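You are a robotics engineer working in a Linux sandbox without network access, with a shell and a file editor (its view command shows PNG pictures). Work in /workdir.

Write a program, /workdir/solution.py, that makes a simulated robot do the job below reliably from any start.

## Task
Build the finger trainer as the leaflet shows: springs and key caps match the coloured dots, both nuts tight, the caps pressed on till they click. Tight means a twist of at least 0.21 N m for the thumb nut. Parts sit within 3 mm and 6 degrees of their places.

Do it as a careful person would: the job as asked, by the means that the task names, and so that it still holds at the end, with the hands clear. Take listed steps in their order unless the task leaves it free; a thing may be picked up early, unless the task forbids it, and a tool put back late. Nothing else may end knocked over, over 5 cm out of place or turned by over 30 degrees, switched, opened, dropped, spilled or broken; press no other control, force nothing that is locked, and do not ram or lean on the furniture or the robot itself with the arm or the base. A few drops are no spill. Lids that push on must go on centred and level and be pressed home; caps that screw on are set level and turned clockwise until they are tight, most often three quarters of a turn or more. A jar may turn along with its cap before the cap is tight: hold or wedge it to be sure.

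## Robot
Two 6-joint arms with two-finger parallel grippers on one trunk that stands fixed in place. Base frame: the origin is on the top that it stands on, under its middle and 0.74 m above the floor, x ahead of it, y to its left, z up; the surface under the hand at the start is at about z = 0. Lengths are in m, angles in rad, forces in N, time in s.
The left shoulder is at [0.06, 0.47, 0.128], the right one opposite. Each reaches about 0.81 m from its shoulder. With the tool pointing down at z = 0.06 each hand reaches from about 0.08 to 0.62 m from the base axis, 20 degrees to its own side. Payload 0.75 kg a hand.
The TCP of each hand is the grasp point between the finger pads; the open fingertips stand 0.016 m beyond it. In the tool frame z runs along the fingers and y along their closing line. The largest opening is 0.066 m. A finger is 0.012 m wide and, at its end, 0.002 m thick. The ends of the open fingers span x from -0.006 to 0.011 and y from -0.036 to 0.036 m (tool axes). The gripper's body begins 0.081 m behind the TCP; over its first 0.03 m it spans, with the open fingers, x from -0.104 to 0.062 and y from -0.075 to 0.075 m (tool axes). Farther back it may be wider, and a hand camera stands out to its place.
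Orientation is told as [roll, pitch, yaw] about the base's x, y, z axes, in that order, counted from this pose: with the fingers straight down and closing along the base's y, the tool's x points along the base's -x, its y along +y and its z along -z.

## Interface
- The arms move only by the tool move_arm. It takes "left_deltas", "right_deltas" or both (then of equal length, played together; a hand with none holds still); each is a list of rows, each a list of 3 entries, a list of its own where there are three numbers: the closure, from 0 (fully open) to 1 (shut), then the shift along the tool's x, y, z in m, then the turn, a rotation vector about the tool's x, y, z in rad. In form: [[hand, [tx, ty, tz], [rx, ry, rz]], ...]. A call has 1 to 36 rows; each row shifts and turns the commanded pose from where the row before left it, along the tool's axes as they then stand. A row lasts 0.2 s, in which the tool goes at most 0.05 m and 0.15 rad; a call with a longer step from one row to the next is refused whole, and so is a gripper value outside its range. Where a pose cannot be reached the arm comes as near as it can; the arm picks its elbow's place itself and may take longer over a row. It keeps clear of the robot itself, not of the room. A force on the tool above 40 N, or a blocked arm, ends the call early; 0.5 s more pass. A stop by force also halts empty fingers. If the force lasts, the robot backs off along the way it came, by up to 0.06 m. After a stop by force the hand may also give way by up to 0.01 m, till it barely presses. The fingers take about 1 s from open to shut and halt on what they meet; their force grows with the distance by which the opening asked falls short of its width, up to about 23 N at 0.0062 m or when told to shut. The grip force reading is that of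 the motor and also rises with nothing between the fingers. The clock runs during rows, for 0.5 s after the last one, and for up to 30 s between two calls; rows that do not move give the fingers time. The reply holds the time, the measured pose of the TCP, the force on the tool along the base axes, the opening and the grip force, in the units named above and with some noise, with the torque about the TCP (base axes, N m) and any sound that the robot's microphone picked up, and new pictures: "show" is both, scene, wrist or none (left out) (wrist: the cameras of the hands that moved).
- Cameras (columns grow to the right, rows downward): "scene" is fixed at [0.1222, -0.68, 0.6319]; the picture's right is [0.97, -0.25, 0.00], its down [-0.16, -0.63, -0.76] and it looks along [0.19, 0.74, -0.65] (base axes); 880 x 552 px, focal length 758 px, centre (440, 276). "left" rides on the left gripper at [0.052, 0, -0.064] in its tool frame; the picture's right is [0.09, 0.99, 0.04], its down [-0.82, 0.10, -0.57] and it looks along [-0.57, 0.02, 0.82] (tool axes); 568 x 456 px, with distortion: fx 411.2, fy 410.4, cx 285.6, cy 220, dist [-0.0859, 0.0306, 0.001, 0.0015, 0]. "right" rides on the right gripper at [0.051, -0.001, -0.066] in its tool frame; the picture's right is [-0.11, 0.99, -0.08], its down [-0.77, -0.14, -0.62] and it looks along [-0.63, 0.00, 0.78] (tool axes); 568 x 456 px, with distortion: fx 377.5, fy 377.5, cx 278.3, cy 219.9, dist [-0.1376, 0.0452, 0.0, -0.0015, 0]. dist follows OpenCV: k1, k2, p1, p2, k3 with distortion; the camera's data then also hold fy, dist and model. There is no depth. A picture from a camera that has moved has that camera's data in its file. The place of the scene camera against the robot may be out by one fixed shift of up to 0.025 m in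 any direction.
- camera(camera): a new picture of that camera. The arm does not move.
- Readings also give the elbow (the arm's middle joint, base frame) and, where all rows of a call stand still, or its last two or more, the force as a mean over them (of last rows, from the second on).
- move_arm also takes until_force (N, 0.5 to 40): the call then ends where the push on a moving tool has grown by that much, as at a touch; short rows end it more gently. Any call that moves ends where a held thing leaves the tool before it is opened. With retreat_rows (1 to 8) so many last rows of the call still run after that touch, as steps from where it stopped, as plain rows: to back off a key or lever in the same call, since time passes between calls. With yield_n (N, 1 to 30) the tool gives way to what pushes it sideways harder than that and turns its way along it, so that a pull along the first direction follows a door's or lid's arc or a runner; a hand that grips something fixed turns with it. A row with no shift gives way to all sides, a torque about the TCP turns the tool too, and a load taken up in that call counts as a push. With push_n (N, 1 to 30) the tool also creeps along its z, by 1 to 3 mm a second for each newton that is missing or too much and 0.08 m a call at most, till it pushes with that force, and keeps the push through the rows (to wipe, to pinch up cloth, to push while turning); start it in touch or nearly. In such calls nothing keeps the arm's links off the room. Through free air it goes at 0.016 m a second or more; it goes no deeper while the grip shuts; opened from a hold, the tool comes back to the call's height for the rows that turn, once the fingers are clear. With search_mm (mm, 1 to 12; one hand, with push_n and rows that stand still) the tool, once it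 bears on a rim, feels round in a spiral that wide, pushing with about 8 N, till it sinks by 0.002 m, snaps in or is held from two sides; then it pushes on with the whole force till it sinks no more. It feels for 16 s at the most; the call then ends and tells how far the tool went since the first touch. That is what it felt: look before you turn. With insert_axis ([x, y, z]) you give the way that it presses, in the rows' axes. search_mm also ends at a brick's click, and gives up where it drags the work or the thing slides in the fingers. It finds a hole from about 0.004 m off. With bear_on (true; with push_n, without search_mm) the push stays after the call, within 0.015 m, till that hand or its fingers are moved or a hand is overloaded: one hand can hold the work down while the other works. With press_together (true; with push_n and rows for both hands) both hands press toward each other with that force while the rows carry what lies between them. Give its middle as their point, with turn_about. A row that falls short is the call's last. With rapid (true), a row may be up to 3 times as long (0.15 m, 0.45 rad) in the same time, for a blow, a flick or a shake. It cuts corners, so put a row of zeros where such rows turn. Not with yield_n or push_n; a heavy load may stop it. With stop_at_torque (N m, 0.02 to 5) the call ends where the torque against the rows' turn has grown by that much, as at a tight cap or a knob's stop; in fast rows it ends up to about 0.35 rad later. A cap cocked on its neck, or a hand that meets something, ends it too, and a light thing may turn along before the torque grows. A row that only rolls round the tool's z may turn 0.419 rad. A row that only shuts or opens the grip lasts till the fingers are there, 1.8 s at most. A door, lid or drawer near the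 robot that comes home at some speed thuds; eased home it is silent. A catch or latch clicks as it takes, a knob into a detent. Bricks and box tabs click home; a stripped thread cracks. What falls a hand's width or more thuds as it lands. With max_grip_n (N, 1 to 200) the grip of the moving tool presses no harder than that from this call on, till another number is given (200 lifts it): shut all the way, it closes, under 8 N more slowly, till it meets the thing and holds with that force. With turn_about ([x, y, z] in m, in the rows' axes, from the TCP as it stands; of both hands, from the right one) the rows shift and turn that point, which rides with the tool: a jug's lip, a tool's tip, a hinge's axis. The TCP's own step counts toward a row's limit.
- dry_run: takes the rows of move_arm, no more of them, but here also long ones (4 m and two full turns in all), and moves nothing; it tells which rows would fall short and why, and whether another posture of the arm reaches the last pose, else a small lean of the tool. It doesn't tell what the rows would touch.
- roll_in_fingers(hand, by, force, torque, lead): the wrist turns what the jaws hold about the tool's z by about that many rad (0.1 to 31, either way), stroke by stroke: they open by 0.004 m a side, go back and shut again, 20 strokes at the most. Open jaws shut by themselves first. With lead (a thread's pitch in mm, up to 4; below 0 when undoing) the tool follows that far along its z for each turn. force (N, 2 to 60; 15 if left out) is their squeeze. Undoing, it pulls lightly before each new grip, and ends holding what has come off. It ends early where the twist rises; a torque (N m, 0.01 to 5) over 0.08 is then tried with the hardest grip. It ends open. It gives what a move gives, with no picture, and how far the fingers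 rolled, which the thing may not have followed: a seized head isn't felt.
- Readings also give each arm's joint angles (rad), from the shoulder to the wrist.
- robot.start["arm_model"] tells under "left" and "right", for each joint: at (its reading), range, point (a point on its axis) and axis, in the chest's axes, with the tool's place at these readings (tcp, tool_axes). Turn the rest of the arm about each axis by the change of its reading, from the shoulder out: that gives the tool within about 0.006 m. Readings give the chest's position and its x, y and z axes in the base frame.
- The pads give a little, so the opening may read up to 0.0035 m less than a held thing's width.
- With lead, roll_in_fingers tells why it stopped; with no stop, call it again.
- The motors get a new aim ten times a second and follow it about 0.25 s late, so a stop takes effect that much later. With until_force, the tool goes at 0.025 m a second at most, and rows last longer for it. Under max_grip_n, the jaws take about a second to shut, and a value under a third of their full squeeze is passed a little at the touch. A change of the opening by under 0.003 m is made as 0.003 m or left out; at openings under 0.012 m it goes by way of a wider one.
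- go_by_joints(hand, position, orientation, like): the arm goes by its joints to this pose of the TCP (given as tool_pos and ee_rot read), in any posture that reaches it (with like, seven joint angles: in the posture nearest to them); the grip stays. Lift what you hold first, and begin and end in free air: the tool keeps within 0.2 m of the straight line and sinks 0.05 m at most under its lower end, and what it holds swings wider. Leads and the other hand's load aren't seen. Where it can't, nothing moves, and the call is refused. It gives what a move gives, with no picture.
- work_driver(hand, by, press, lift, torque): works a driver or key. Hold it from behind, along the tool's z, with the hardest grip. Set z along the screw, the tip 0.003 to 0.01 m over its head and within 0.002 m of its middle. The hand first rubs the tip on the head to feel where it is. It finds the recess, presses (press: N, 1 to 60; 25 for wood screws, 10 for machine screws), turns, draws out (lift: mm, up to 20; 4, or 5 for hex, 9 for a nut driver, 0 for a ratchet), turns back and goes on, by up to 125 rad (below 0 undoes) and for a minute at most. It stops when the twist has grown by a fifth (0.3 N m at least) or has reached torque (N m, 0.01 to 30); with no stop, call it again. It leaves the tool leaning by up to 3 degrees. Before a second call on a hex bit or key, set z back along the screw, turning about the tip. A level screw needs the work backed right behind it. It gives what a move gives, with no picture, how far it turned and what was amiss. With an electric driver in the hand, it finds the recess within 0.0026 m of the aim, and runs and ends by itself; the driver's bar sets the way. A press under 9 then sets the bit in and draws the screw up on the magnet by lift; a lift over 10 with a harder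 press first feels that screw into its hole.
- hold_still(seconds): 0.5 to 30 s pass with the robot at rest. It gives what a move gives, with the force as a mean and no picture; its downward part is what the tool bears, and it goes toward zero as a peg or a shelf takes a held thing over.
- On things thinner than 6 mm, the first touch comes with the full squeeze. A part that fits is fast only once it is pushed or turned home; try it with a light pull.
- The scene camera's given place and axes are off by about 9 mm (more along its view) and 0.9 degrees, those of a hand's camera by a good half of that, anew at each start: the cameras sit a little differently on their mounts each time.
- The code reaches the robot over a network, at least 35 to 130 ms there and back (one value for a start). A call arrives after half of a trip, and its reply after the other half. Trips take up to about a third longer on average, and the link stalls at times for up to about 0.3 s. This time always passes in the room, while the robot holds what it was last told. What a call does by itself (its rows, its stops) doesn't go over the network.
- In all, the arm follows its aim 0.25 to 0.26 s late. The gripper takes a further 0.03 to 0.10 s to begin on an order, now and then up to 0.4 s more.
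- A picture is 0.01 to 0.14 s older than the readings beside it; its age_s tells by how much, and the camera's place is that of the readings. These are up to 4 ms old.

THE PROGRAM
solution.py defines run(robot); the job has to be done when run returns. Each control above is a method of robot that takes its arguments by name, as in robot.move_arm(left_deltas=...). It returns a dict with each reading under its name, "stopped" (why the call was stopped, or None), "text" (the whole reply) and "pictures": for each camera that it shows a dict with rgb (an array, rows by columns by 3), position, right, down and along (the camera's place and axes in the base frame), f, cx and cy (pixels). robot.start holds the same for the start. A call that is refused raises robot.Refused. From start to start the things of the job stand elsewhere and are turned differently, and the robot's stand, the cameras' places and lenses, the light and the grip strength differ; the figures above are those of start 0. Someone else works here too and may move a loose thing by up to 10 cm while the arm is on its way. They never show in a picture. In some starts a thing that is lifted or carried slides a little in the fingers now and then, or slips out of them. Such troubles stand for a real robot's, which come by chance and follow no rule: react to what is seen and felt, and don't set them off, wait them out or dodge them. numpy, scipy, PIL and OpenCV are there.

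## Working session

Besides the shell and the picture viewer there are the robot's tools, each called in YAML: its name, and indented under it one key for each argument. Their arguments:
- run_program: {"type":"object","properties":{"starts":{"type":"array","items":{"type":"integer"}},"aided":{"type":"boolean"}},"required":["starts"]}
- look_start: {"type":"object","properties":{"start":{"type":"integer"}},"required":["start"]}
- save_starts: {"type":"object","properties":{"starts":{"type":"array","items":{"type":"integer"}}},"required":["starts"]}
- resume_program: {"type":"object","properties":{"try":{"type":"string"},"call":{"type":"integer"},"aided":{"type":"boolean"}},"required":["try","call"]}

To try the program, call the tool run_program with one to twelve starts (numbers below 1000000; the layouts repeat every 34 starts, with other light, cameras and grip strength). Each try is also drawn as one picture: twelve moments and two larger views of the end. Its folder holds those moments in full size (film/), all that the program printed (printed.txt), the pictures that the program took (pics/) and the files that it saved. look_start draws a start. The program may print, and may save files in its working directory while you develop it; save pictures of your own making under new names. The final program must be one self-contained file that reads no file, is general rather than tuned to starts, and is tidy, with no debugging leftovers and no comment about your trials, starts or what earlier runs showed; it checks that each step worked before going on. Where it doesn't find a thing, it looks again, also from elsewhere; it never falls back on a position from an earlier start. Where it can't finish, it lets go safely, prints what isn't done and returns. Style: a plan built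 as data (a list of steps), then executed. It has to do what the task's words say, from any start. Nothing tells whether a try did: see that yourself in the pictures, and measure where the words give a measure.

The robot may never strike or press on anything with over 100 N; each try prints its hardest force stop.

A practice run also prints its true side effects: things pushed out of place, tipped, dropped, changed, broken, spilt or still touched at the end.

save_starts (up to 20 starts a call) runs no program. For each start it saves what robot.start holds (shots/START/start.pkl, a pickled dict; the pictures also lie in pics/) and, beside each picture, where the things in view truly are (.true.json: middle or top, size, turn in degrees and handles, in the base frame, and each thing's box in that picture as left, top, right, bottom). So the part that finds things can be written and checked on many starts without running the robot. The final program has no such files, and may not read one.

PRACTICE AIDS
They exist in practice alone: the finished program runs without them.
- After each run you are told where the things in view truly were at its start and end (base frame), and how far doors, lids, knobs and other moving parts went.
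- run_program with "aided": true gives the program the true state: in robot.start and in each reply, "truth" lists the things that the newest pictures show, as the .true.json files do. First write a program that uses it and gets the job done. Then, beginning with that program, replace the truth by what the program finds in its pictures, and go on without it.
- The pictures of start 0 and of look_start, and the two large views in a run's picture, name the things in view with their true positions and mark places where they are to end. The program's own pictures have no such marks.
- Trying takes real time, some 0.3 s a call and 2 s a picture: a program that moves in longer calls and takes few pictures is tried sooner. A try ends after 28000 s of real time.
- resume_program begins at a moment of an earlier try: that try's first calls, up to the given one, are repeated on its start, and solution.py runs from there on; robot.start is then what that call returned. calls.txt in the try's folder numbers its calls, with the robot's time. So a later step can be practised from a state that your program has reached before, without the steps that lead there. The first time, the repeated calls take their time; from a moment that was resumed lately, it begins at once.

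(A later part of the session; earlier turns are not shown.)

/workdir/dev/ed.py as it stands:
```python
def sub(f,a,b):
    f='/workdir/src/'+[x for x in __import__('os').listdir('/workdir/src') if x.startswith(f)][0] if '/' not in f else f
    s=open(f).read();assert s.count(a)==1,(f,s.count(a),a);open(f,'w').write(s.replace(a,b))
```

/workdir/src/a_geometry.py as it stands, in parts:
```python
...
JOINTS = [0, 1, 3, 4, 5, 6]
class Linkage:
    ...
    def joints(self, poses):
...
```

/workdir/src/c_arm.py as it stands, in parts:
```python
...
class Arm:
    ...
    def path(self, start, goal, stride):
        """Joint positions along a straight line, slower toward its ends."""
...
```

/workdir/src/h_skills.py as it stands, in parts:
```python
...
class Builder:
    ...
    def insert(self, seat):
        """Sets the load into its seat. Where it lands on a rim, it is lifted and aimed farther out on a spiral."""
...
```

```bash
cd /workdir && cat src/h_skills.py
```

```text
# ------------------------------------------------------------------ skills

SURVEY = np.array([(x, y * side) for side in (-1, 1) for row, y in enumerate((0.31, 0.18, 0.05))
                   for x in (0.24, 0.33, 0.42, 0.50)[::(-1) ** row]])
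SURVEY_SHIFTS = [(0, 0), (-0.035, 0.04), (-0.08, -0.04), (-0.01, -0.06), (-0.06, 0.06)]
SURVEY_HEIGHT, TRAVEL_HEIGHT = 0.26, 0.165

# Heights over a part's seat (mm): where it meets what it slips onto, and below which it is past the last ledge.
WAY_IN = {"spring": (8.7, 6.5), "plunger": (9.2, 6.5), "spacer": (58.8, 35), "plate": (23.8, 4),
          "nut": (9.5, 5.5), "cap": (8, 4.5)}
THREAD_LENGTH, THREAD_PITCH = 8.3 * MM, 1.25 * MM
TOUCH, BUMP, HARDEST_PRESS = 3.0, 9.0, 31.0
SNUG_TWIST, TIGHT_TWIST, FULL_TWIST = 0.15, 0.3, 0.35


@dataclass(eq=False)
class Seat:
    """Where a part belongs in the drawing."""
    kind: str
    colour: str
    point: np.ndarray


@dataclass
class Load:
    """A part in a hand: where it came from, and its pose in the tool's frame as gripped and as last seen."""
    arm: Arm
    part: Thing
    origin: np.ndarray
    gripped: np.ndarray
    held: np.ndarray

    @property
    def foot(self):
        return self.held[:3, 3]

    @property
    def is_gone(self):
        return self.arm.opening < min(grip_width(self.part) - 7 * MM, 10 * MM)


class Builder:
    """The robot, what it knows of the table, and what it can do there."""

    def __init__(self, robot):
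        self.arms = [Arm(robot, name) for name in ("left", "right")]
        self.world = self.colours = self.busy = self.load = None
        self.surveys = 0

    # Getting about

    def nearest_arm(self, point):
        return self.arms[int(point[1] < 0)]

    def use(self, arm):
        """Only one arm is over the work at a time."""
        if self.busy not in (None, arm):
            self.busy.go(*self.route(self.busy, self.busy.home))
        self.busy = arm

    def route(self, arm, goal):
        height = (self.world.table if self.world else 0) + TRAVEL_HEIGHT
        if not arm.command_known:
            arm.go(shifted(arm.pose, max(height - arm.pose[2, 3], 0) * UP), free=False)
            arm.regain_command()
        low = [pose for pose in (arm.pose, goal) if pose[2, 3] < height - 5 * MM]
        return [shifted(pose, (height - pose[2, 3]) * UP) for pose in low] + [goal]

    def look_from(self, arm, pose):
        self.use(arm)
        return arm.look(*self.route(arm, pose))

    def viewpoint(self, arm, point, heading=None, lean=35 * DEG, height=0.16):
        return arm.viewpoint(point, max(height, self.world.table + 0.205 - point[2]), lean, heading=heading)

    def look_at(self, arm, point, *how):
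        arm.closure = 0
        return self.look_from(arm, self.viewpoint(arm, point, *how))

    def look_down(self, spot):
        arm = self.nearest_arm(spot)
        camera = frame(about_z(0.1 * arm.side - np.pi / 2) @ about_x(np.pi), (*spot, self.world.table + SURVEY_HEIGHT))
        arm.closure = 0
        return self.look_from(arm, camera @ invert(arm.mount))

    # Taking stock

    def calibrate(self):
        for arm in self.arms[::-1]:
            arm.go(*self.route(arm, arm.home))
        base, scale, views = calibrate_on_base(self.arms)
        self.world = World(base, scale)
        self.colours = self.world.dot_colours(views)

    def survey(self):
        """Looks the whole table over, each time from other places."""
        spots = SURVEY + SURVEY_SHIFTS[self.surveys % len(SURVEY_SHIFTS)]
        self.surveys += 1
        self.world.update([self.look_down(spot) for spot in sorted(spots, key=lambda spot: spot[1] >= 0)])
        log('SURVEY', self.surveys, 'missing', dict(self.world.missing()))  # DEV

    def audit(self, *seats):
        """Looks at the base from three sides, and notes which of the seats in view hold their parts."""
        world, middle = self.world, self.world.on_base(PLATE_SEAT)[:3, 3]
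        arm = next(arm for arm in [self.nearest_arm(middle)] + self.arms if not (self.load and self.load.arm is arm))
        views = [self.look_at(arm, middle, -arm.side * heading * DEG, lean * DEG, 0.19)
                 for heading, lean in ((45, 35), (90, 12), (130, 35))]
        world.find_base_again(world.edge_field(views))
        for seat in seats:
            if (seat.kind in ("nut", "cap")) == world.plate_is_on:
                world.check_seat(seat, views)
                if seat.kind == "cap" and seat not in world.mounted:
                    world.centre_on_pin(seat, views)

    def inspect(self, part):
        """Looks at a toppled part from three sides, to learn just how it lies."""
        x, y, _ = part.middle - self.world.mat.middle
        arm = self.nearest_arm(part.middle)
        headings = np.arctan2(0.3 * y, x) + np.arange(-70, 71, 10) * DEG
        easy = [heading for heading in headings if arm.reaches(self.viewpoint(arm, part.middle, heading))]
        views = [self.look_at(arm, part.middle, heading)
                 for heading in np.quantile(easy if len(easy) > 5 else headings, (0, 0.5, 1))]
        fit = self.world.refit(part, views)
        log('  inspected', len(easy), step_to(part.pose, fit.pose) * 1e3, round(np.degrees(angle_between(fit.pose[:3, 2], UP))), round(fit.support, 2), round(fit.weakest, 2), fit.points)  # DEV
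        for view in views: show(view, part.shape, fit.pose)  # DEV
        if fit.merit < 0.3:
            self.lose(part, "is not where it seemed to lie")
        part.pose = fit.pose
        if part.kind == "cap":
            turn_cap_right(part, views)

    def lose(self, part, why):
        self.world.loose.remove(part)
        self.world.letdowns.append(part)
        self.load = None
        raise Trouble(f"the {part.kind} {why}")

    def sight_base(self, view):
        """Takes the base's place from the view, if that shows enough of it."""
        world = self.world
        spread = [0.002, 0.002, 0.01, 1.5 * MM, 1.5 * MM, 0.5 * MM]
        fit = fit_pose(world.outline, world.base, spread, [view], (8, 6, 4, 3, 2), world.hidden())
        log('  base', step_to(world.base, fit.pose) * 1e3, round(fit.support, 2), fit.points)  # DEV
        if fit.points > 40 and fit.support < 0.35:
            raise Trouble("the base is not where it was")
        if fit.points > 40 and fit.support > 0.55:
            world.move_base(fit.pose)

    def sight_load(self, view):
        """Sees how the part sits between the fingers; tells whether it has slid."""
        load, outline = self.load, self.load.part.shape.outline
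        if load.is_gone:
            self.lose(load.part, "slipped out of the fingers")
        tool = view.pose @ invert(load.arm.mount)
        spread = [0.01, 0.02, 0.01, 0.5 * MM, 0.5 * MM, 0.7 * MM]
        fit = slid = best_fit(outline, [tool @ load.gripped], spread, [view])
        if fit.merit < 0.6:
            slides = variations(tool @ load.gripped, tool @ frame(None, PAD), (1, np.arange(-3, 4) * 0.12),
                                (3, np.arange(-3, 4) * 1.7 * MM), (5, np.arange(-1, 5) * 2.2 * MM))
            slid = best_fit(outline, slides, spread, [view])
            log('  slid?', step_to(tool @ load.gripped, slid.pose) * 1e3, round(fit.merit, 2), round(slid.merit, 2))  # DEV
        if has_slid := slid.merit > fit.merit + 0.17:
            fit, load.gripped = slid, invert(tool) @ slid.pose
        log('  in hand', step_to(tool @ load.gripped, fit.pose) * 1e3, round(fit.support, 2), round(fit.weakest, 2), fit.points, load.arm.opening, 'SLID' * int(has_slid))  # DEV
        show(view, load.part.shape, fit.pose)  # DEV
        load.part.pose, load.held = fit.pose, invert(tool) @ fit.pose
        return has_slid

    # Handling

    def pick(self, part, move):
        arm, world = move.arm, self.world
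        arm.closure = 1 - move.opening / WIDEST
        view = self.look_from(arm, shifted(move.start @ move.grasp, 0.02 * UP) @ frame(None, -0.03 * UP))
        spread = level_spread(move.start, 0.02 if part.toppled else 0.002, 1.5 * MM)
        fit = fit_pose(part.shape.outline, move.start, spread, [view], (8, 6, 4, 3, 3), world.hidden(part))
        log('  hover', step_to(move.start, fit.pose) * 1e3, round(fit.support, 2), round(fit.weakest, 2), fit.points)  # DEV
        show(view, part.shape, fit.pose)  # DEV
        if fit.support < 0.4:
            self.lose(part, "is not where it was")
        part.pose = fit.pose
        tool = part.pose @ move.grasp
        arm.go(shifted(tool, 0.025 * UP), shifted(tool, 0.014 * UP), stride=0.015)
        arm.lower(tool, PAD, 0, 2.6 * MM, limit=BUMP)
        arm.set_opening(0)
        log('  gripped', arm.opening, round(grip_width(part), 4), arm.reply[arm.name + '_grasp_force'], step_to(tool, arm.pose) * 1e3)  # DEV
        if abs(arm.opening + 1.2 * MM - grip_width(part)) > 3 * MM:
            arm.set_opening(move.opening)
            self.lose(part, "did not come between the fingers")
        held = invert(move.grasp)
        held[[0, 2], 3] = (invert(arm.pose) @ part.pose)[[0, 2], 3]
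        self.load = Load(arm, part, part.pose, held, held)
        arm.go(shifted(arm.pose, 0.02 * UP), stride=0.01)

    def hover(self, target_now, height, on_base):
        """Brings the load over its target and looks; gives the tool's pose that puts it there."""
        load, arm, turns = self.load, self.load.arm, spins(self.load.part)
        for _ in range(3):
            tools = target_now() @ turns @ invert(load.gripped)
            costs = pose_costs(self.world, arm, tools, grip_width(load.part) + 7 * MM, load.part)
            if on_base and costs.min() > MOST_COST:
                raise Trouble(f"the {load.part.kind} cannot get to its place as it is held")
            view = self.look_from(arm, shifted(tools[costs.argmin()], height * UP))
            if not self.sight_load(view):
                break
        if on_base:
            self.sight_base(view)
        return target_now() @ turns[costs.argmin()] @ invert(load.held)

    def land(self, goal, entry, safe):
        """Lowers the load till it touches something: carefully from the entry till it is safe, then faster."""
        arm, foot = self.load.arm, self.load.foot
        arm.go(shifted(goal, (entry + 0.016) * UP), stride=0.012)
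        touch = arm.lower(goal, foot, entry + 3 * MM, limit=BUMP) + TOUCH
        for height, step, slack, limit in [(safe - 2 * MM, 1.8 * MM, 0, touch), (4 * MM, 4 * MM, 0.8 * MM, touch + 3),
                                           (-4 * MM, 1.8 * MM, 0.8 * MM, touch)]:
            if arm.lower(goal, foot, height, step, slack, limit) > limit:
                break

    def insert(self, seat):
        """Sets the load into its seat. Where it lands on a rim, it is lifted and aimed farther out on a spiral."""
        world, load, arm = self.world, self.load, self.load.arm
        entry, safe = np.array(WAY_IN[seat.kind]) * world.scale * MM
        count, pace = (10, 0.6 * MM) if load.gripped[2, 2] < -0.7 else (4, 1 * MM)
        for attempt in range(count):
            tool = self.hover(lambda: world.on_base(seat.point), entry + 0.035, on_base=True)
            self.land(shifted(tool, about_z(2.4 * attempt)[0] * pace * np.sqrt(attempt)), entry, safe)
            height = arm.height_over(tool, load.foot)
            log('  landed', (apply(arm.pose, load.foot) - apply(tool, load.foot)) * 1e3, arm.push)  # DEV
            if height < safe:
                return
            if attempt and height > entry + 5 * MM:
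                break
        raise Trouble(f"the {seat.kind} does not go into its place")

    def release(self, arm, opening):
        arm.press(-0.3 * MM * max(arm.push, 0))
        arm.set_opening(opening)
        arm.go(shifted(arm.pose, 0.03 * UP), stride=0.012, free=False)

    def let_go(self, target):
        """Leaves the load, and makes sure that it stays; one that is laid down may roll, and is sought later."""
        arm, part, self.load = self.load.arm, self.load.part, None
        part.pose = target
        self.release(arm, grip_width(part) + 7 * MM)
        if not part.toppled:
            view = self.look_at(arm, part.middle)
            fit = fit_pose(part.shape.outline, target, NEAR_SPREAD, [view], (6, 4, 3, 2), self.world.hidden(part))
            log('  placed', step_to(target, fit.pose) * 1e3, round(fit.support, 2), round(fit.weakest, 2), fit.points)  # DEV
            show(view, part.shape, fit.pose)  # DEV
            if fit.support < 0.35:
                self.lose(part, "did not stay where it was put")

    def set_down(self, target):
        self.land(self.hover(lambda: target, 0.04, on_base=False), 3 * MM, 3 * MM)
        self.let_go(target)

    def choose(self, seat):
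        """The nearest part for a seat that is easy to get, or else the easiest."""
        world, target = self.world, self.world.on_base(seat.point)
        parts = [part for part in world.loose if (part.kind, part.colour) == (seat.kind, seat.colour)]
        if not parts:
            raise Trouble(f"the {seat.kind} is not to be seen")
        costs = {}
        for part in sorted(parts, key=lambda part: length(part.middle - target[:3, 3])):
            costs[part] = next_move(world, self.arms, part, target).cost if len(parts) > 1 else 0
            if costs[part] < 2 * RELAY_COST:
                break
        return min(costs, key=costs.get)

    def fetch(self, seat):
        """Gets a part for the seat into a hand that can put it there, if need be by way of other places."""
        part, target = self.choose(seat), self.world.on_base(seat.point)
        for _ in range(4):
            if part.toppled:
                self.inspect(part)
            move = next_move(self.world, self.arms, part, target)
            log('MOVE', seat.kind, seat.colour, move.arm.name, part.middle * 1e3, 'tilt', round(np.degrees(angle_between(part.pose[:3, 2], UP))), 'pitch', round(np.degrees(np.arctan2(-move.grasp[0, 2], -move.grasp[2, 2]))), 'cost', round(move.cost, 1), '' if move.target is target else ('RELAY', move.target[:3, 3], round(move.target[2, 2], 2)))  # DEV
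            if move.cost > MOST_COST:
                self.lose(part, "lies where no hand gets at it")
            self.pick(part, move)
            if move.target is target:
                return part
            self.set_down(move.target)
        raise Trouble(f"no hand gets the {part.kind} to its place")

    def bear_down(self, arm, clicks):
        """Presses ever harder on what is under the hand, till there have been more clicks than given."""
        start = arm.pose
        for _ in range(20):
            if arm.clicks > clicks or arm.push > HARDEST_PRESS or arm.height_over(start, PAD) < -12 * MM:
                break
            arm.sink(start, PAD, 1.5 * MM, 1 * MM)
            log('    bear', step_to(start, arm.pose) * 1e3, arm.push)  # DEV
        return arm.clicks > clicks

    def sight_nut(self, nut, view):
        """Takes the nut's height from the view; if the nut has shifted sideways, so has the whole base."""
        spread = [0.002] * 3 + [1.5 * MM, 1.5 * MM, 0.5 * MM]
        fit = fit_pose(nut.shape.outline, nut.pose, spread, [view], (12, 8, 6, 4, 3, 3))
        log('  nut', (fit.pose - nut.pose)[:3, 3] * 1e3, 'rise', round((fit.pose - self.world.base)[2, 3] * 1e3 - 41 * self.world.scale, 2), 'hand', (view.arm.pose - fit.pose)[:3, 3] * 1e3, round(fit.support, 2))  # DEV
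        show(view, nut.shape, fit.pose)  # DEV
        if fit.support < 0.35:
            raise Trouble("the nut is not where it was")
        self.world.move_base(shifted(self.world.base, (fit.pose - nut.pose)[:3, 3]))
        nut.pose[2, 3] = fit.pose[2, 3]

    def straddle(self, arm, nut):
        """Brings the open fingers down around a nut, and takes the weight of the descent off the arm."""
        self.sight_nut(nut, self.look_from(arm, shifted(stroke_start(arm, nut), 0.035 * UP)))
        arm.go(shifted(stroke_start(arm, nut), 0.02 * UP), stride=0.012)
        arm.lower(stroke_start(arm, nut), PAD * UP, 0, 2.6 * MM, limit=BUMP)
        arm.press(-4 * MM)

    def run_down(self, arm, nut, bottom):
        """Spins a nut down with strokes of the wrist, watching it sink, till it is snug on the plate."""
        self.straddle(arm, nut)
        for _ in range(14):
            pace = 0.4 if nut.pose[2, 3] - bottom > 2.6 * MM else 0.1
            arm.set_opening(0)
            arm.press(THREAD_PITCH + arm.height_over(stroke_start(arm, nut), PAD) / 2)
            try:
                arm.roll(SWEEP - arm.read_joints[5], pace, stop_at_torque=SNUG_TWIST)
                snug = False
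            except Stopped:
                arm.press(-5 * MM)
                snug = True
            log('  stroke', round(arm.read_joints[5], 2), arm.twist, arm.push)  # DEV
            nut.pose[2, 3] -= THREAD_PITCH * (arm.read_joints[5] + SWEEP) / (2 * np.pi)
            arm.set_opening(grip_width(nut) + 12 * MM)
            if not snug:
                arm.roll(-SWEEP - arm.read_joints[5], rest=1, show="wrist")
                self.sight_nut(nut, arm.look())
            if snug or length((arm.pose - stroke_start(arm, nut))[:3, 3]) > 3.2 * MM:
                self.straddle(arm, nut)
            if snug and nut.pose[2, 3] - bottom < 1.5 * MM:
                return
        raise Trouble("the nut does not run down")

    def wrench(self, arm, bottom):
        """Turns a snug nut on in small steps, while the fingertips are clear of the plate; gives the twist it took."""
        arm.set_opening(0)
        twists, most = [0, 0], 0
        while most < FULL_TWIST and len(twists) < 32:
            arm.roll(0.03 if twists[-1] > 0.1 else 0.06)
            log('    wrench', round(arm.read_joints[5], 3), round(step_to(arm.read_pose, arm.command)[2], 3), arm.twist, arm.push, (arm.pose[:3, 3] * 1e3).round(1), arm.opening)  # DEV
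            if arm.pose[2, 3] - FINGER[0, 0] < bottom + 1.5 * MM:
                break
            twists.append(arm.twist)
            most = max(most, np.mean(twists[-3:]))
        log('  WRENCHED', round(most, 2), 'tips', round((arm.pose[2, 3] - FINGER[0, 0] - bottom) * 1e3, 1), len(twists) - 2)  # DEV
        return most

    # The steps of the plan

    def mount(self, seat):
        world = self.world
        part = self.fetch(seat)
        arm, clicks = self.load.arm, self.load.arm.clicks
        self.insert(seat)
        if seat.kind == "cap" and self.bear_down(arm, clicks):
            world.fast.add(seat)
        self.let_go(world.on_base(seat.point))
        world.loose.remove(part)
        world.mounted[seat] = part

    def click(self, seat):
        """Presses a cap home with the shut fingertips."""
        cap = self.world.mounted[seat]
        arm = self.nearest_arm(cap.middle)
        tips = np.array([PAD[0], 0, FINGER[0, 0]])
        tool = frame(about_z(arm.bearing(cap.middle)) @ DOWN, (*cap.middle[:2], cap.top)) @ frame(None, -tips)
        arm.closure, clicks = 1, arm.clicks
        self.sight_base(self.look_from(arm, shifted(tool, 0.02 * UP)))
        arm.lower(tool, tips, -3 * MM, limit=BUMP)
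        clicked = self.bear_down(arm, clicks)
        self.release(arm, 0)
        if not clicked:
            raise Trouble("the cap did not click")
        self.world.fast.add(seat)

    def tighten(self, seat):
        """Runs a nut down and pulls it tight, with a new grip if the fingers slip round it too soon."""
        nut, bottom = self.world.mounted[seat], self.world.on_base(seat.point - THREAD_LENGTH * UP)[2, 3]
        arm, opening = self.nearest_arm(nut.middle), grip_width(nut) + 12 * MM
        arm.closure = 1 - opening / WIDEST
        for _ in range(3):
            self.run_down(arm, nut, bottom)
            twist = self.wrench(arm, bottom)
            self.release(arm, opening)
            if twist > TIGHT_TWIST:
                self.world.fast.add(seat)
                return
        raise Trouble("the nut did not take the full twist")

    # After trouble, and at the end

    def check_hand(self):
        """Makes sure that a hand either holds its load or grips nothing."""
        if self.load:
            self.load.arm.set_opening(0)
            if self.load.is_gone:
                self.lose(self.load.part, "slipped out of the fingers")
        elif self.busy:
            self.busy.set_opening(self.busy.opening + 6 * MM)

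    def free_hand(self):
        """Sets down what a hand still holds, upright if it can: where it came from, or on a free spot."""
        if load := self.load:
            spots = [] if load.part.kind == "plate" else relay_poses(self.world, load.part, True)
            targets = np.array([load.origin] + spots)
            tools = targets[:, None] @ spins(load.part) @ invert(load.gripped)
            costs = pose_costs(self.world, load.arm, tools, grip_width(load.part) + 7 * MM, load.part).min(1)
            self.set_down(targets[np.argmin(costs + RELAY_COST * (targets[:, 2, 2] < 0.9))])

    def withdraw(self):
        if self.load:
            self.release(self.load.arm, grip_width(self.load.part) + 7 * MM)
        self.use(None)
```

```bash
cd /workdir && cat src/a_geometry.py src/y_plan.py src/z_main.py; cat dev/m3.py dev/tail.py dev/lg
```

```text
"""Builds the finger trainer with two soft arms and their hand cameras.

Each arm first calibrates itself on the trainer's base. Parts are found by
fitting their outlines to pictures, moved along grasps that are checked against
a model of the table, and looked at again once they are in place.
"""
import collections
import copy
import functools
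import itertools
from dataclasses import dataclass, replace

import cv2
import numpy as np
from scipy import ndimage
from scipy.spatial.transform import Rotation

MM = 0.001
DEG = np.pi / 180
UP = np.array([0.0, 0.0, 1.0])


class Trouble(Exception):
    """A step did not work out; the plan decides whether to try it again."""


# ---------------------------------------------------------------- geometry

def turn(vector):
    return cv2.Rodrigues(np.asarray(vector, float))[0]


def about(axis, angles):
    """Rotations about a coordinate axis, for one angle or many."""
    i, j = (axis + 1) % 3, (axis + 2) % 3
    rotation = np.zeros(np.shape(angles) + (3, 3))
    rotation[..., axis, axis] = 1
    rotation[..., i, i] = rotation[..., j, j] = np.cos(angles)
    rotation[..., j, i] = np.sin(angles)
    rotation[..., i, j] = -rotation[..., j, i]
    return rotation


about_x, about_y, about_z = (functools.partial(about, axis) for axis in range(3))


def frame(rotation=None, origin=(0, 0, 0)):
    pose = np.eye(4)
    if rotation is not None:
        pose[:3, :3] = rotation
    pose[:3, 3] = origin
    return pose


def invert(pose):
    return frame(pose[:3, :3].T, -pose[:3, 3] @ pose[:3, :3])


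def apply(pose, points):
    return np.asarray(points, float) @ pose[:3, :3].T + pose[:3, 3]


def shifted(pose, shift):
    return frame(pose[:3, :3], pose[:3, 3] + shift)


def nudged(pose, step):
    """The pose turned by step[:3] and shifted by step[3:], in its own axes."""
    return pose @ frame(turn(step[:3]), step[3:6])


def step_to(pose, goal):
    """The step that nudged() needs to take the pose to the goal."""
    change = invert(pose) @ goal
    return np.r_[Rotation.from_matrix(change[:3, :3]).as_rotvec(), change[:3, 3]]


def length(vectors):
    return np.sqrt(np.sum(np.square(vectors), -1))


def unit(vectors):
    return vectors / (length(vectors)[..., None] + 1e-12)


def beyond(values, slack):
    return values - np.clip(values, -slack, slack)


def angle_between(a, b):
    return np.arccos(np.clip(unit(a) @ unit(b), -1, 1))


def along(axis, origin=(0, 0, 0)):
    """A pose with the given z axis and a level y axis."""
    return frame(about_z(np.arctan2(axis[1], axis[0])) @ about_y(angle_between(axis, UP)), origin)


def lattice(*ranges):
    return np.stack(np.meshgrid(*ranges, indexing="ij"), -1).astype(float)


def least_misfit(misfits, x, rounds=8):
    """Gauss-Newton steps on misfits that are given in standard deviations; outliers count for less."""
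    for _ in range(rounds):
        errors = misfits(x)
        slopes = np.array([misfits(x + step) - errors for step in 1e-4 * np.eye(len(x))]) / 1e-4
        weighted = slopes / np.sqrt(1 + (errors / 3) ** 2)
        x = x - np.linalg.solve(weighted @ slopes.T, weighted @ errors)
    return x


# -------------------------------------------------------------- kinematics

JOINTS = [0, 1, 3, 4, 5, 6]


class Linkage:
    """Closed-form kinematics of one arm, measured off the robot's arm model."""

    def __init__(self, model, chest):
        point, axis = np.array(model["point"]), np.array(model["axis"])
        self.shoulder = point[1] + chest
        self.upper = length(point[3] - point[1])
        self.fore = length(point[5] - point[3])
        self.hand = length(model["tcp"] - point[5])
        self.crook = np.arctan2(np.cross(UP, point[3] - point[1]) @ axis[1], point[3, 2] - point[1, 2]) - model["at"][1]
        self.low, self.high = np.array(model["range"])[JOINTS].T
        self.tilt = np.eye(3)

    def reseated(self, tilt, shift):
        """The same arm on a mount that is a little out of level and out of place."""
        other = copy.copy(self)
        other.tilt, other.shoulder = turn([*tilt, 0]), self.shoulder + shift
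        return other

    def chain(self, q):
        """The tool's pose, and each joint's axis and a point on it."""
        r2 = self.tilt @ about_z(q[0]) @ about_y(q[1] + self.crook)
        r3 = r2 @ about_y(q[2] - self.crook)
        r5 = r3 @ about_z(q[3]) @ about_y(q[4])
        elbow = self.shoulder + self.upper * r2[:, 2]
        wrist = elbow + self.fore * r3[:, 2]
        axes = np.array([self.tilt[:, 2], r2[:, 1], r2[:, 1], r3[:, 2], r5[:, 1], r5[:, 2]])
        points = np.array([self.shoulder, self.shoulder, elbow, wrist, wrist, wrist])
        return frame(r5 @ about_z(q[5]), wrist + self.hand * r5[:, 2]), axes, points

    def pose(self, q):
        return self.chain(q)[0]

    def wrist(self, poses):
        return poses[..., :3, 3] - self.hand * poses[..., :3, 2] - self.shoulder

    def spare_reach(self, poses):
        return self.upper + self.fore - length(self.wrist(poses))

    def joints(self, poses):
        x, y, z = np.moveaxis(self.wrist(poses) @ self.tilt, -1, 0)
        cosine = (x * x + y * y + z * z - self.upper ** 2 - self.fore ** 2) / (2 * self.upper * self.fore)
        swing, bend = np.arctan2(y, x), np.arccos(np.clip(cosine, -1, 1))
        lift = (np.arctan2(np.hypot(x, y), z)
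                - np.arctan2(self.fore * np.sin(bend), self.upper + self.fore * np.cos(bend)))
        rest = about_y(-lift - bend) @ about_z(-swing) @ self.tilt.T @ poses[..., :3, :3]
        return np.stack([swing, lift - self.crook, bend + self.crook,
                         np.arctan2(rest[..., 1, 2], rest[..., 0, 2]), np.arccos(np.clip(rest[..., 2, 2], -1, 1)),
                         np.arctan2(rest[..., 2, 1], -rest[..., 2, 0])], -1)
# ---------------------------------------------------------------- the plan

MOST_TRIES = 6


@dataclass(eq=False)
class Step:
    """One of the builder's actions, with the seats that it concerns."""
    action: str
    seats: tuple = ()
    tries: int = 0
    worked: bool = False

    def __str__(self):
        if len(self.seats) != 1:
            return self.action
        return f"{self.action} {self.seats[0].colour} {self.seats[0].kind}".replace("plain ", "")

    def is_done(self, world):
        """A part's step counts only while the part is believed to be in its seat."""
        if len(self.seats) != 1:
            return self.worked
        return self.seats[0] in (world.mounted if self.action == "mount" else world.fast)

    def attempt(self, builder):
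        self.tries += 1
        log('STEP', self)  # DEV
        try:
            getattr(builder, self.action)(*self.seats)
            self.worked = True
        except Trouble as trouble:
            print(f"{self}: {trouble}")
            log('TROUBLE', self, trouble)  # DEV
            self.worked = False
        checkpoint(builder)  # DEV
        return self.worked


def seats_for(colours):
    """All seats in the leaflet's order, given the colours of the dots."""
    return ([Seat("spring", colour, peg) for colour, peg in zip(colours, PEGS)]
            + [Seat("plunger", "plain", peg + 20.8 * MM * UP) for peg in PEGS]
            + [Seat("spacer", "plain", stud) for stud in STUDS]
            + [Seat("plate", "plain", PLATE_SEAT)]
            + [Seat("nut", "yellow", stud + (41 * MM + THREAD_LENGTH) * UP) for stud in STUDS]
            + [Seat("cap", colour, peg + 55.8 * MM * UP) for colour, peg in zip(colours, PEGS)])


def plan_for(seats):
    """Each part is mounted and made fast. All is looked over before the plate hides it, after each nut, and last."""
    actions = {"plate": ["audit", "mount"], "nut": ["mount", "tighten", "audit"], "cap": ["mount", "click"]}
    plan = [Step(action, seats if action == "audit" else [seat])
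            for seat in seats for action in actions.get(seat.kind, ["mount"])]
    return plan + [Step("audit", seats)]


def insist(builder, steps):
    """Takes the steps in turn, each up to three times; tells whether all worked."""
    return all(any(step.attempt(builder) for _ in range(3)) for step in steps)


def execute(builder, plan, recovery):
    """Always takes the first step that is not done, and recovers where it fails; gives the steps left undone."""
    while undone := [step for step in plan if not step.is_done(builder.world)]:
        if undone[0].tries == MOST_TRIES or not (undone[0].attempt(builder) or insist(builder, recovery)):
            break
    return undone


def run(robot):
    builder, undone = Builder(robot), ["the whole job"]
    if insist(builder, [Step("calibrate"), Step("survey")]):
        seats = seats_for(builder.colours)
        recovery = [Step("check_hand"), Step("audit", seats), Step("free_hand"), Step("survey")]
        undone = execute(builder, plan_for(seats), recovery)
    for action in ("check_hand", "free_hand", "withdraw"):
        insist(builder, [Step(action)])
    print("Not done: " + ", ".join(map(str, undone)) if undone else "The finger trainer is built.")
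def run(robot):
    b = restore(robot, BLOB); w = b.world; w.shapes = kit_shapes(w.scale)
    if not hasattr(w, 'holders'):
        w.fast, w.phantoms, b.surveys, b.colours = set(), [], 1, COLOURS
        w.holders = [w.rack] + [Thing("stick", w.shapes["stick"], w.rack.pose @ frame(None, w.scale * stick)) for stick in STICKS]
        for a in b.arms: a.clicks = 0
    for p in w.parts + [w.mat] + w.holders: p.shape = w.shapes[p.kind]
    seats = [next((o for o in w.mounted if o.kind == s.kind and length((o.point - s.point)[:2]) < 1e-3), s) for s in seats_for(b.colours)]
    recovery = [Step("check_hand"), Step("audit", seats), Step("free_hand"), Step("survey")]
    plan = plan_for(seats)
    for step in plan[:-1]: step.worked = w.plate_is_on
    if b.load or w.missing(): insist(b, recovery)
    todo = [s for s in plan if not s.is_done(w)]
    undone = execute(b, plan[:plan.index(todo[:NSTEPS][-1]) + 1], recovery)
    for action in ("check_hand", "free_hand", "withdraw"): insist(b, [Step(action)])
    print('undone', *undone)
NSTEPS = 4


import pickle as _pk, traceback as _tb, time as _tm
np.set_printoptions(suppress=True, linewidth=220, precision=2)
_REC = []
def log(*a):
    with open('log.txt', 'a') as f: print('[%d %.0f]' % (len(_REC) - 1, _REC[-1][2].get('clock', -1) if _REC and isinstance(_REC[-1][2], dict) else 0), *a, file=f)
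def _slim(o):
    o = dict(o); o['pictures'] = {c: {k: (cv2.imencode('.png', np.asarray(v, np.uint8))[1] if k == 'rgb' else v) for k, v in p.items()} for c, p in (o.get('pictures') or {}).items()}
    return o
class _Recorder:
    def __init__(s, r): s._r = r; s.start = r.start; s.Refused = r.Refused; _REC.append(('start', {}, _slim(r.start)))
    def __getattr__(s, n):
        def call(**kw):
            try: o = getattr(s._r, n)(**kw)
            except s.Refused as e: _REC.append((n, kw, str(e))); log('REFUSED', n, e); raise
            _REC.append((n, kw, _slim(o)))
            if o.get('stopped'): log('STOPPED', o['stopped'])
            for l in o['text'].splitlines():
                if 'sound' in l or 'heard' in l: log('SOUND', l)
            return o
        return call
_IMS = []
def show(v, shape, pose, size=200):
    p = apply(pose, shape.height / 2 * UP); u = v.project(p); k = size / 2 / (max(.026, shape.radius * .5) * v.focal[0] / length(p - v.eye))
    M = np.array([[k, 0, size / 2 - k * u[0]], [0, k, size / 2 - k * u[1]]]); im = cv2.warpAffine(v.pixels, M, (size, size), flags=cv2.INTER_CUBIC).clip(0, 255).astype(np.uint8)
    uv = v.project(apply(pose, shape.outline(apply(invert(pose), v.eye))[:, :3]))
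    for u in uv[v.shows(uv)] @ M[:, :2].T + M[:, 2]: cv2.circle(im, tuple(np.round(u).astype(int).tolist()), 0, (255, 0, 255), 1)
    cv2.putText(im, str(len(_REC) - 1), (2, 14), 0, .45, (255, 0, 0)); _IMS.append((len(_REC) - 1, im))
_CLASSES = ('Builder', 'Arm', 'Linkage', 'World', 'Thing', 'Turned', 'Slab', 'Seat', 'Load')
def _flat(x, memo):
    if type(x).__name__ in _CLASSES:
        if id(x) not in memo:
            memo[id(x)] = None; memo[id(x)] = (type(x).__name__, {k: _flat(_slim(v) if k == 'reply' else v, memo) for k, v in vars(x).items() if k not in ('robot', 'rejected')})
        return ('@', id(x))
    if isinstance(x, (list, tuple, set)): return type(x)(_flat(y, memo) for y in x)
    if type(x) is dict: return {_flat(k, memo): _flat(v, memo) for k, v in x.items()}
    return None if isinstance(x, View) else x
def checkpoint(b):
    memo = {}; _pk.dump((_flat(b, memo), memo), open('ck%d.pkl' % (len(_REC) - 1), 'wb')); log('CHECKPOINT')
def restore(robot, blob):
    import base64, zlib
    root, memo = _pk.loads(zlib.decompress(base64.b64decode(blob)))
    made = {k: object.__new__(globals()[v[0]]) for k, v in memo.items()}
    def un(x):
        if isinstance(x, tuple) and len(x) == 2 and isinstance(x[0], str) and x[0] == '@': return made[x[1]]
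        if isinstance(x, (list, tuple, set)): return type(x)(un(y) for y in x)
        return {un(k): un(v) for k, v in x.items()} if type(x) is dict else x
    for k, v in memo.items(): vars(made[k]).update(un(v[1]))
    b = un(root)
    for a in b.arms: a.robot = robot; a.reply['pictures'] = {}
    return b
_run = run
def run(robot):
    try: _run(_Recorder(robot))
    except Exception: log(_tb.format_exc()); print(_tb.format_exc()[-600:])
    finally: log('cpu', _tm.process_time()); _pk.dump(_REC, open('rec.pkl', 'wb')); _pk.dump(_IMS, open('ims.pkl', 'wb'))
#!/bin/bash
# lg RUN FROM TO [-s]: log lines between calls (without sink lines unless -s)
awk -F'[][ ]' -v a=$2 -v b=$3 '$2>=a && $2<=b' /workdir/runs/$1/log.txt | { [ "$4" = -s ] && cat || grep -v ' sink '; } | sed 's/  */ /g; s/\[ /[/g; s/\. / /g; s/\.\]/]/g'
```

```bash
cd /workdir && ls runs/022_start8 | head -40; sed -n 672,682p runs/022_start8/calls.txt | cut -c1-400; dev/lg 022_start8 660 690
```

```text
calls.txt
ck111.pkl
ck137.pkl
ck165.pkl
ck175.pkl
ck176.pkl
ck180.pkl
ck195.pkl
ck221.pkl
ck251.pkl
ck26.pkl
ck283.pkl
ck317.pkl
ck346.pkl
ck374.pkl
ck437.pkl
ck484.pkl
ck51.pkl
ck550.pkl
ck553.pkl
ck593.pkl
ck626.pkl
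ck678.pkl
ck679.pkl
ck685.pkl
ck710.pkl
ck730.pkl
ck731.pkl
ck732.pkl
ck738.pkl
ck763.pkl
ck784.pkl
ck785.pkl
ck786.pkl
ck792.pkl
ck81.pkl
ck817.pkl
ck839.pkl
ck840.pkl
ck841.pkl
672 1093.6 s move_arm
673 1097.6 s move_arm
674 1098.4 s move_arm
675 1099.3 s move_arm
676 1100.7 s move_arm
677 1105.2 s go_by_joints
678 1109.4 s move_arm
679 1110.3 s move_arm
680 1111.5 s move_arm
681 1116.9 s go_by_joints
682 1120.0 s move_arm
[662 -1] nut [-0.11 -0.05 0.08] rise 1.66 hand [-0.19 -0.06 20.07] 0.74
[666 1079] stroke 2.83 0.07 -0.1
[669 -1] nut [-0.1 -0.11 0.54] rise 1.07 hand [-1.09 0.17 19.32] 0.74
[673 1098] STOPPED stopped in row 16 (left hand): the torque grew by the amount asked; the commanded pose is now the measured one
[674 1098] stroke 2.26 -0.1 -7.9
[678 1109] TROUBLE tighten yellow nut the arm did not follow
[678 1109] CHECKPOINT
[678 1109] STEP check_hand
[679 1110] CHECKPOINT
[679 1110] STEP audit
[685 1128] base again [-0 -0.01 5.18 -0.46 -0.31 -0.06] 0.512967265968332
[685 1128] seat nut yellow True [3.32 -17.18 0.01 0.1 0.45 -0.09] 0.74 0.69 276
[685 1128] seat nut yellow False [-4.16 -5.96 -0 -0.7 -0.93 -1.02] 0.2 0.05 145
[685 1128] seat cap black False [-2.37 -0.79 0 -0.37 0.78 0.3 ] 0.11 0.05 166
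[685 1128] pin [0.83 0.77] 0.6
[685 1128] seat cap blue False [-1.03 -1.94 -0 -0.37 0.04 -0.94] 0.15 0.1 162
[685 1128] pin [-0.48 0.56] 0.55
[685 1128] seat cap green False [3.06 1.96 -0 0.33 -0.13 -0.9 ] 0.15 0.07 155
[685 1128] pin [-0.32 0.68] 0.5
[685 1128] seat cap red False [4.57 -1.54 0 0.06 -0.39 -1.35] 0.16 0.08 154
[685 1128] pin [-0.44 0.45] 0.38
[685 1128] seat cap yellow False [-0.4 -1.65 -0 0.8 -0.37 0.33] 0.16 0.05 108
[685 1128] pin [0.66 0.08] 0.48
[685 1128] CHECKPOINT
[685 1128] STEP free_hand
[685 1128] CHECKPOINT
[685 1128] STEP survey
```

```bash
cd /workdir && cat > dev/t40.py <<'E'
import pickle, sys, numpy as np
np.set_printoptions(suppress=True, precision=3, linewidth=200)
run, a, b = sys.argv[1], int(sys.argv[2]), int(sys.argv[3])
R = pickle.load(open(f'runs/{run}/rec.pkl','rb'))
for i in range(a, b+1):
    n, kw, o = R[i]
    h = kw.get('hand') or ('left' if 'left_deltas' in kw else 'right')
    print(i, n, {k:(len(v) if 'deltas' in k else np.array(v) if isinstance(v, list) else v) for k,v in kw.items()})
    if isinstance(o, str): print('   ', o); continue
    print('    ', o[h+'_joint angles'], o[h+'_tool_pos'], o[h+'_ee_rot'], o[h+'_ft_force'], o[h+'_grip_width'])
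    if '-t' in sys.argv: print('\n'.join(l for l in o['text'].splitlines() if not l.startswith(('left_','right_','chest','clock'))))
E
python dev/t40.py 022_start8 672 682 -t; python dev/t40.py 022_start14 486 494 -t; python - <<'E'
import pickle
R = pickle.load(open('/workdir/runs/022_start8/rec.pkl','rb'))
print(R[0][2]['arm_model']['left']['range'])
E
```

```text
672 move_arm {'left_deltas': 36, 'stop_at_torque': 0.15, 'show': 'none'}
     [0.991, 0.614, 0.0, 1.148, 0.096, 1.412, -0.744] [0.3229, 0.0328, 0.083] [-0.093, -0.04, -1.715] [-1.6, 3.3, -0.5] 0.024
left joints allow a turn about the tool's z of: [2.269, -3.665]
673 move_arm {'left_deltas': 21, 'stop_at_torque': 0.15}
     [0.991, 0.614, 0.0, 1.15, 0.096, 1.412, -2.265] [0.3226, 0.0333, 0.0827] [0.033, -0.096, 3.042] [-1.0, 3.2, -0.2] 0.024
left joints allow a turn about the tool's z of: [0.698, -5.236]
stopped in row 16 (left hand): the torque grew by the amount asked; the commanded pose is now the measured one
674 move_arm {'left_deltas': 1}
     [0.991, 0.614, 0.0, 1.15, 0.098, 1.412, -2.26] [0.3226, 0.0333, 0.0825] [0.033, -0.098, 3.047] [-4.6, 5.6, -7.9] 0.024
left joints allow a turn about the tool's z of: [0.698, -5.236]
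675 move_arm {'left_deltas': 1}
     [0.991, 0.614, 0.0, 1.15, 0.096, 1.422, -2.248] [0.3216, 0.035, 0.0828] [0.023, -0.103, 3.06] [-4.8, 7.7, -4.2] 0.0381
left joints allow a turn about the tool's z of: [0.698, -5.236]
676 move_arm {'left_deltas': 4}
     [0.991, 0.579, 0.0, 0.939, 0.096, 1.653, -2.227] [0.3222, 0.0351, 0.1631] [0.033, -0.096, 3.059] [-6.4, 10.1, -5.6] 0.0381
left joints allow a turn about the tool's z of: [0.698, -5.236]
677 go_by_joints {'hand': 'left', 'position': array([0.324, 0.035, 0.166]), 'orientation': array([ 0.035, -0.097,  3.042]), 'like': array([-0.988,  0.589,  0.   ,  0.915, -0.098,  1.671,  2.243])}
     [0.99, 0.595, 0.0, 0.929, -3.004, -1.665, 0.892] [0.3158, 0.0305, 0.16] [0.051, -0.136, 3.031] [-10.4, 15.2, -5.7] 0.0381

678 move_arm {'left_deltas': 36, 'show': 'none'}
     [0.984, 0.597, 0.0, 0.939, -3.004, -1.653, 3.056] [0.3185, 0.0314, 0.1555] [-0.141, 0.033, -1.078] [4.4, -6.1, 4.6] 0.0381
left hand out of reach, approached as far as the arm can: row 18 (row 18: joint 4, 6 at its end (1 is at the shoulder); short by 0.001 m and 0.14 rad)
left joints allow a turn about the tool's z of: [6.109, 0.0]
679 move_arm {'left_deltas': 1}
     [0.984, 0.597, 0.0, 0.939, -3.004, -1.653, 3.06] [0.3188, 0.0317, 0.1551] [-0.141, 0.035, -1.075] [-2.6, 3.4, -0.6] 0.044
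left joints allow a turn about the tool's z of: [6.109, 0.0]
680 move_arm {'left_deltas': 3}
     [0.979, 0.597, 0.0, 0.904, -3.004, -1.677, 3.06] [0.3213, 0.0316, 0.1655] [-0.14, 0.025, -1.075] [-10.3, 14.0, -5.2] 0.044
left joints allow a turn about the tool's z of: [6.109, 0.0]
681 go_by_joints {'hand': 'left', 'position': array([0.321, 0.031, 0.167]), 'orientation': array([-0.142,  0.023, -1.072]), 'like': array([-0.98 ,  0.599,  0.   ,  0.898, -0.14 ,  1.679,  0.077])}
     [0.983, 0.602, 0.0, 0.913, 0.134, 1.677, -0.08] [0.3201, 0.0323, 0.1601] [-0.138, 0.038, -1.075] [-10.6, 15.0, -5.1] 0.044

682 move_arm {'left_deltas': 13}
     [0.199, -0.497, 0.0, 2.005, 0.094, 1.662, -0.024] [0.2552, 0.4113, 0.2399] [-0.094, 0.025, -0.232] [7.9, -2.2, 4.1] 0.044
left joints allow a turn about the tool's z of: [2.967, -2.967]
486 move_arm {'left_deltas': 30, 'show': 'wrist'}
     [0.855, 0.141, 0.0, 1.663, -0.283, 1.515, 2.337] [0.3381, 0.2353, 0.1585] [-0.063, -0.326, 1.452] [2.4, -1.3, 1.6] 0.0
left joints allow a turn about the tool's z of: [5.236, -0.698]
heard: thud
stopped in row 6 (left hand): the held thing left the tool; the commanded pose is now the measured one
487 move_arm {'left_deltas': 1}
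     [0.855, 0.141, 0.0, 1.663, -0.283, 1.515, 2.337] [0.3381, 0.2353, 0.1585] [-0.063, -0.326, 1.452] [2.8, -2.4, 2.8] 0.0
left joints allow a turn about the tool's z of: [5.236, -0.698]
488 move_arm {'left_deltas': 1}
     [0.855, 0.141, 0.0, 1.663, -0.283, 1.515, 2.337] [0.3381, 0.2353, 0.1585] [-0.063, -0.326, 1.452] [2.6, -1.4, 1.6] 0.006
left joints allow a turn about the tool's z of: [5.236, -0.698]
489 move_arm {'left_deltas': 2}
     [0.855, 0.124, 0.0, 1.663, -0.283, 1.515, 2.337] [0.3377, 0.2357, 0.1648] [-0.077, -0.314, 1.457] [6.3, -8.8, 1.5] 0.006
left joints allow a turn about the tool's z of: [5.236, -0.698]
490 go_by_joints {'hand': 'left', 'position': array([0.337, 0.236, 0.171]), 'orientation': array([-0.091, -0.302,  1.457]), 'like': array([-0.857,  0.105,  0.   ,  1.664,  0.284,  1.514, -2.336])}
     [0.853, 0.105, 0.0, 1.679, 2.861, -1.506, -0.803] [0.3355, 0.238, 0.1671] [-0.084, -0.306, 1.461] [-6.3, 7.1, -4.4] 0.006

491 move_arm {'left_deltas': 15}
     [0.333, -0.489, 0.0, 2.021, 3.037, -1.583, -2.995] [0.2718, 0.4185, 0.234] [0.099, -0.044, -0.185] [7.1, -3.2, 2.7] 0.006
left hand out of reach, approached as far as the arm can: row 15 (row 15: joint 4 at its end (1 is at the shoulder); short by 0.009 m and 0.052 rad)
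left joints allow a turn about the tool's z of: [0.0, -5.934]
492 move_arm {'left_deltas': 2}
     [0.326, -0.504, 0.0, 2.019, 3.037, -1.592, -3.007] [0.2688, 0.4212, 0.2373] [0.099, -0.047, -0.19] [6.3, -3.4, 1.1] 0.006
left joints allow a turn about the tool's z of: [0.0, -5.934]
493 go_by_joints {'hand': 'left', 'position': array([0.268, 0.42 , 0.237]), 'orientation': array([ 0.098, -0.055, -0.185]), 'like': array([-0.334, -0.508,  0.   ,  2.024,  0.105,  1.586, -0.148])}
     [0.335, -0.511, 0.0, 2.039, -0.105, 1.583, 0.145] [0.2661, 0.4202, 0.2333] [0.099, -0.047, -0.188] [-4.6, 2.3, -5.8] 0.006

494 move_arm {'left_deltas': 3}
     [0.283, -0.511, 0.0, 2.018, -0.065, 1.59, 0.044] [0.2685, 0.4227, 0.239] [0.063, -0.049, -0.237] [1.2, -1.4, -5.0] 0.006
left joints allow a turn about the tool's z of: [2.967, -2.967]
[[-3.05433, 3.05433], [-1.81514, 1.22173], [0.0, 0.0], [0.03491, 3.10669], [-3.05433, 3.05433], [-1.8326, 2.19911], [-3.05433, 3.05433]]
```

```bash
cd /workdir && cat dev/ed.py; python - <<'E'
import sys; sys.path.insert(0,'dev')
from ed import sub
sub('c','''        like[JOINTS] = self.given_linkage.joints(self.command)
''','''        like[JOINTS] = self.given_linkage.joints(self.command)
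        like[::2] *= -self.side  # the left arm counts its swing and its rolls the other way round
''')
sub('c','''        """Whether a row fell short, or the elbow has turned over."""
        return "out of reach" in self.reply["text"] or self.reply[f"{self.name}_joint angles"][3] < self.linkage.crook
''','''        """Whether a row fell short, or the elbow or the wrist has turned over."""
        elbow, _, wrist = self.reply[f"{self.name}_joint angles"][3:6]
        return "out of reach" in self.reply["text"] or elbow < self.linkage.crook or wrist < 0
''')
E
dev/lg 022_start8 626 678; dev/lg 022_start8 710 900 | grep -v -e ' seat cap' -e ' pin ' -e CHECKP
```

```text
def sub(f,a,b):
    f='/workdir/src/'+[x for x in __import__('os').listdir('/workdir/src') if x.startswith(f)][0] if '/' not in f else f
    s=open(f).read();assert s.count(a)==1,(f,s.count(a),a);open(f,'w').write(s.replace(a,b))
[626 1007] placed [-3.1 -3.59 -0 0.11 -0.12 -1.58] 0.77 0.66 97
[626 1007] CHECKPOINT
[626 1007] STEP tighten yellow nut
[628 1016] nut [-0.09 -0.44 -0.88] rise 7.17 hand [1.42 -0.36 58.22] 0.78
[641 1029] stroke 2.83 0.0 0.4
[644 -1] nut [0.02 0.56 -0.93] rise 5.11 hand [-0.74 0.2 22.6 ] 0.74
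[647 1039] stroke 2.83 0.03 3.7
[650 -1] nut [0.15 0.38 -0.22] rise 3.76 hand [-1.09 0.04 22.71] 0.76
[653 1050] stroke 2.83 0.05 1.9
[656 -1] nut [-0.04 0.04 0.08] rise 2.71 hand [-0.09 -0.96 22.75] 0.79
[659 1060] stroke 2.83 0.03 1.3
[662 -1] nut [-0.11 -0.05 0.08] rise 1.66 hand [-0.19 -0.06 20.07] 0.74
[666 1079] stroke 2.83 0.07 -0.1
[669 -1] nut [-0.1 -0.11 0.54] rise 1.07 hand [-1.09 0.17 19.32] 0.74
[673 1098] STOPPED stopped in row 16 (left hand): the torque grew by the amount asked; the commanded pose is now the measured one
[674 1098] stroke 2.26 -0.1 -7.9
[678 1109] TROUBLE tighten yellow nut the arm did not follow
[678 1109] CHECKPOINT
[678 1109] STEP check_hand
[710 1183] base again [0.01 -0.02 1.31 -0.12 0.01 0.05] 0.4827019947548938
[710 1183] SURVEY 3 missing {}
[710 1183] STEP tighten yellow nut
[712 1199] nut [0.42 -0.56 -0.32] rise -0.27 hand [0.65 -0.98 59.38] 0.74
[725 1212] STOPPED stopped in row 6 (left hand): the torque grew by the amount asked; the commanded pose is now the measured one
[726 1212] stroke -2.44 -0.23 -5.0
[730 1223] nut [-0.34 0.18 -0.01] rise -0.36 hand [-7.13 -5.12 56.91] 0.07
[730 1223] TROUBLE tighten yellow nut the nut is not where it was
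[730 1223] STEP check_hand
[731 1224] STEP audit
[732 1230] TROUBLE audit the arm did not follow
[732 1230] STEP audit
[738 1244] base again [-0 -0.01 -1.34 -0.53 -0.51 -0.06] 0.514747635713005
[738 1244] seat nut yellow True [0.84 -17.58 0 0.05 0.4 0.35] 0.73 0.68 276
[738 1244] seat nut yellow False [2.86 -5.06 0 -0.7 -1.05 -1.11] 0.21 0.07 149
[738 1244] STEP free_hand
[738 1244] STEP survey
[763 1301] base again [0.02 -0.02 0.9 -0.07 0.03 0.05] 0.48188104879719174
[763 1301] SURVEY 4 missing {}
[763 1301] STEP tighten yellow nut
[765 1318] nut [0.43 -0.57 -0.15] rise -0.51 hand [0.95 0.76 60.12] 0.76
[779 1330] STOPPED stopped in row 3 (left hand): the torque grew by the amount asked; the commanded pose is now the measured one
[780 1330] stroke -2.82 -0.11 -7.9
[784 1340] nut [-1.82 -1.27 -0.06] rise -0.57 hand [-4.56 -2.32 59.62] 0.07
[784 1340] TROUBLE tighten yellow nut the nut is not where it was
[784 1340] STEP check_hand
[785 1341] STEP audit
[786 1347] TROUBLE audit the arm did not follow
[786 1347] STEP audit
[792 1361] base again [-0 -0.01 -0.26 -0.43 -0.45 -0.09] 0.505380524802504
[792 1361] seat nut yellow True [-1.78 -18.2 -0.01 0.15 0.38 0.59] 0.73 0.68 267
[792 1361] seat nut yellow False [-4.94 -5.41 -0 -0.64 0.28 -1.61] 0.18 0.04 147
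[792 1361] STEP free_hand
[792 1361] STEP survey
[817 1420] base again [0 -0.01 -1.24 -0.1 -0.15 0.08] 0.5255650827677911
[817 1420] SURVEY 5 missing {}
[817 1420] STEP tighten yellow nut
[819 1436] nut [0.32 -0.4 -0.11] rise -0.62 hand [2 -0.29 61.27] 0.74
[834 1448] STOPPED stopped in row 3 (left hand): the torque grew by the amount asked; the commanded pose is now the measured one
[835 1449] stroke -2.81 -0.1 -8.7
[839 1458] nut [-0.51 0.11 0 ] rise -0.63 hand [-5.51 -4.05 59.42] 0.07
[839 1458] TROUBLE tighten yellow nut the nut is not where it was
[839 1458] STEP check_hand
[840 1459] STEP audit
[841 1465] TROUBLE audit the arm did not follow
[841 1465] STEP audit
[847 1480] base again [-0 -0.02 2.52 -0.23 -0.48 -0.09] 0.4954971019276398
[847 1480] seat nut yellow True [2.89 -15.27 0.01 0.12 0.37 0.68] 0.71 0.65 245
[847 1480] seat nut yellow False [5.78 -7.91 -0.01 -1.03 -0.85 0.84] 0.2 0.06 133
[847 1480] STEP free_hand
[847 1480] STEP survey
[872 1538] base again [0.01 -0.02 -1.05 -0.41 -0.02 0.04] 0.5045959247606066
[872 1538] SURVEY 6 missing {}
[872 1538] STEP tighten yellow nut
[874 1555] nut [0.32 -0.49 -0.1 ] rise -0.74 hand [-1.15 -0.37 57.56] 0.76
[888 1568] STOPPED stopped in row 7 (left hand): the torque grew by the amount asked; the commanded pose is now the measured one
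[889 1569] stroke -2.4 -0.2 -4.8
[893 1578] nut [-1.52 -1.06 -0.03] rise -0.86 hand [-4.99 -5.14 57.99] 0.07
[893 1578] TROUBLE tighten yellow nut the nut is not where it was
[893 1578] STEP check_hand
[894 1579] STEP audit
[895 1585] TROUBLE audit the arm did not follow
[895 1585] STEP audit
```

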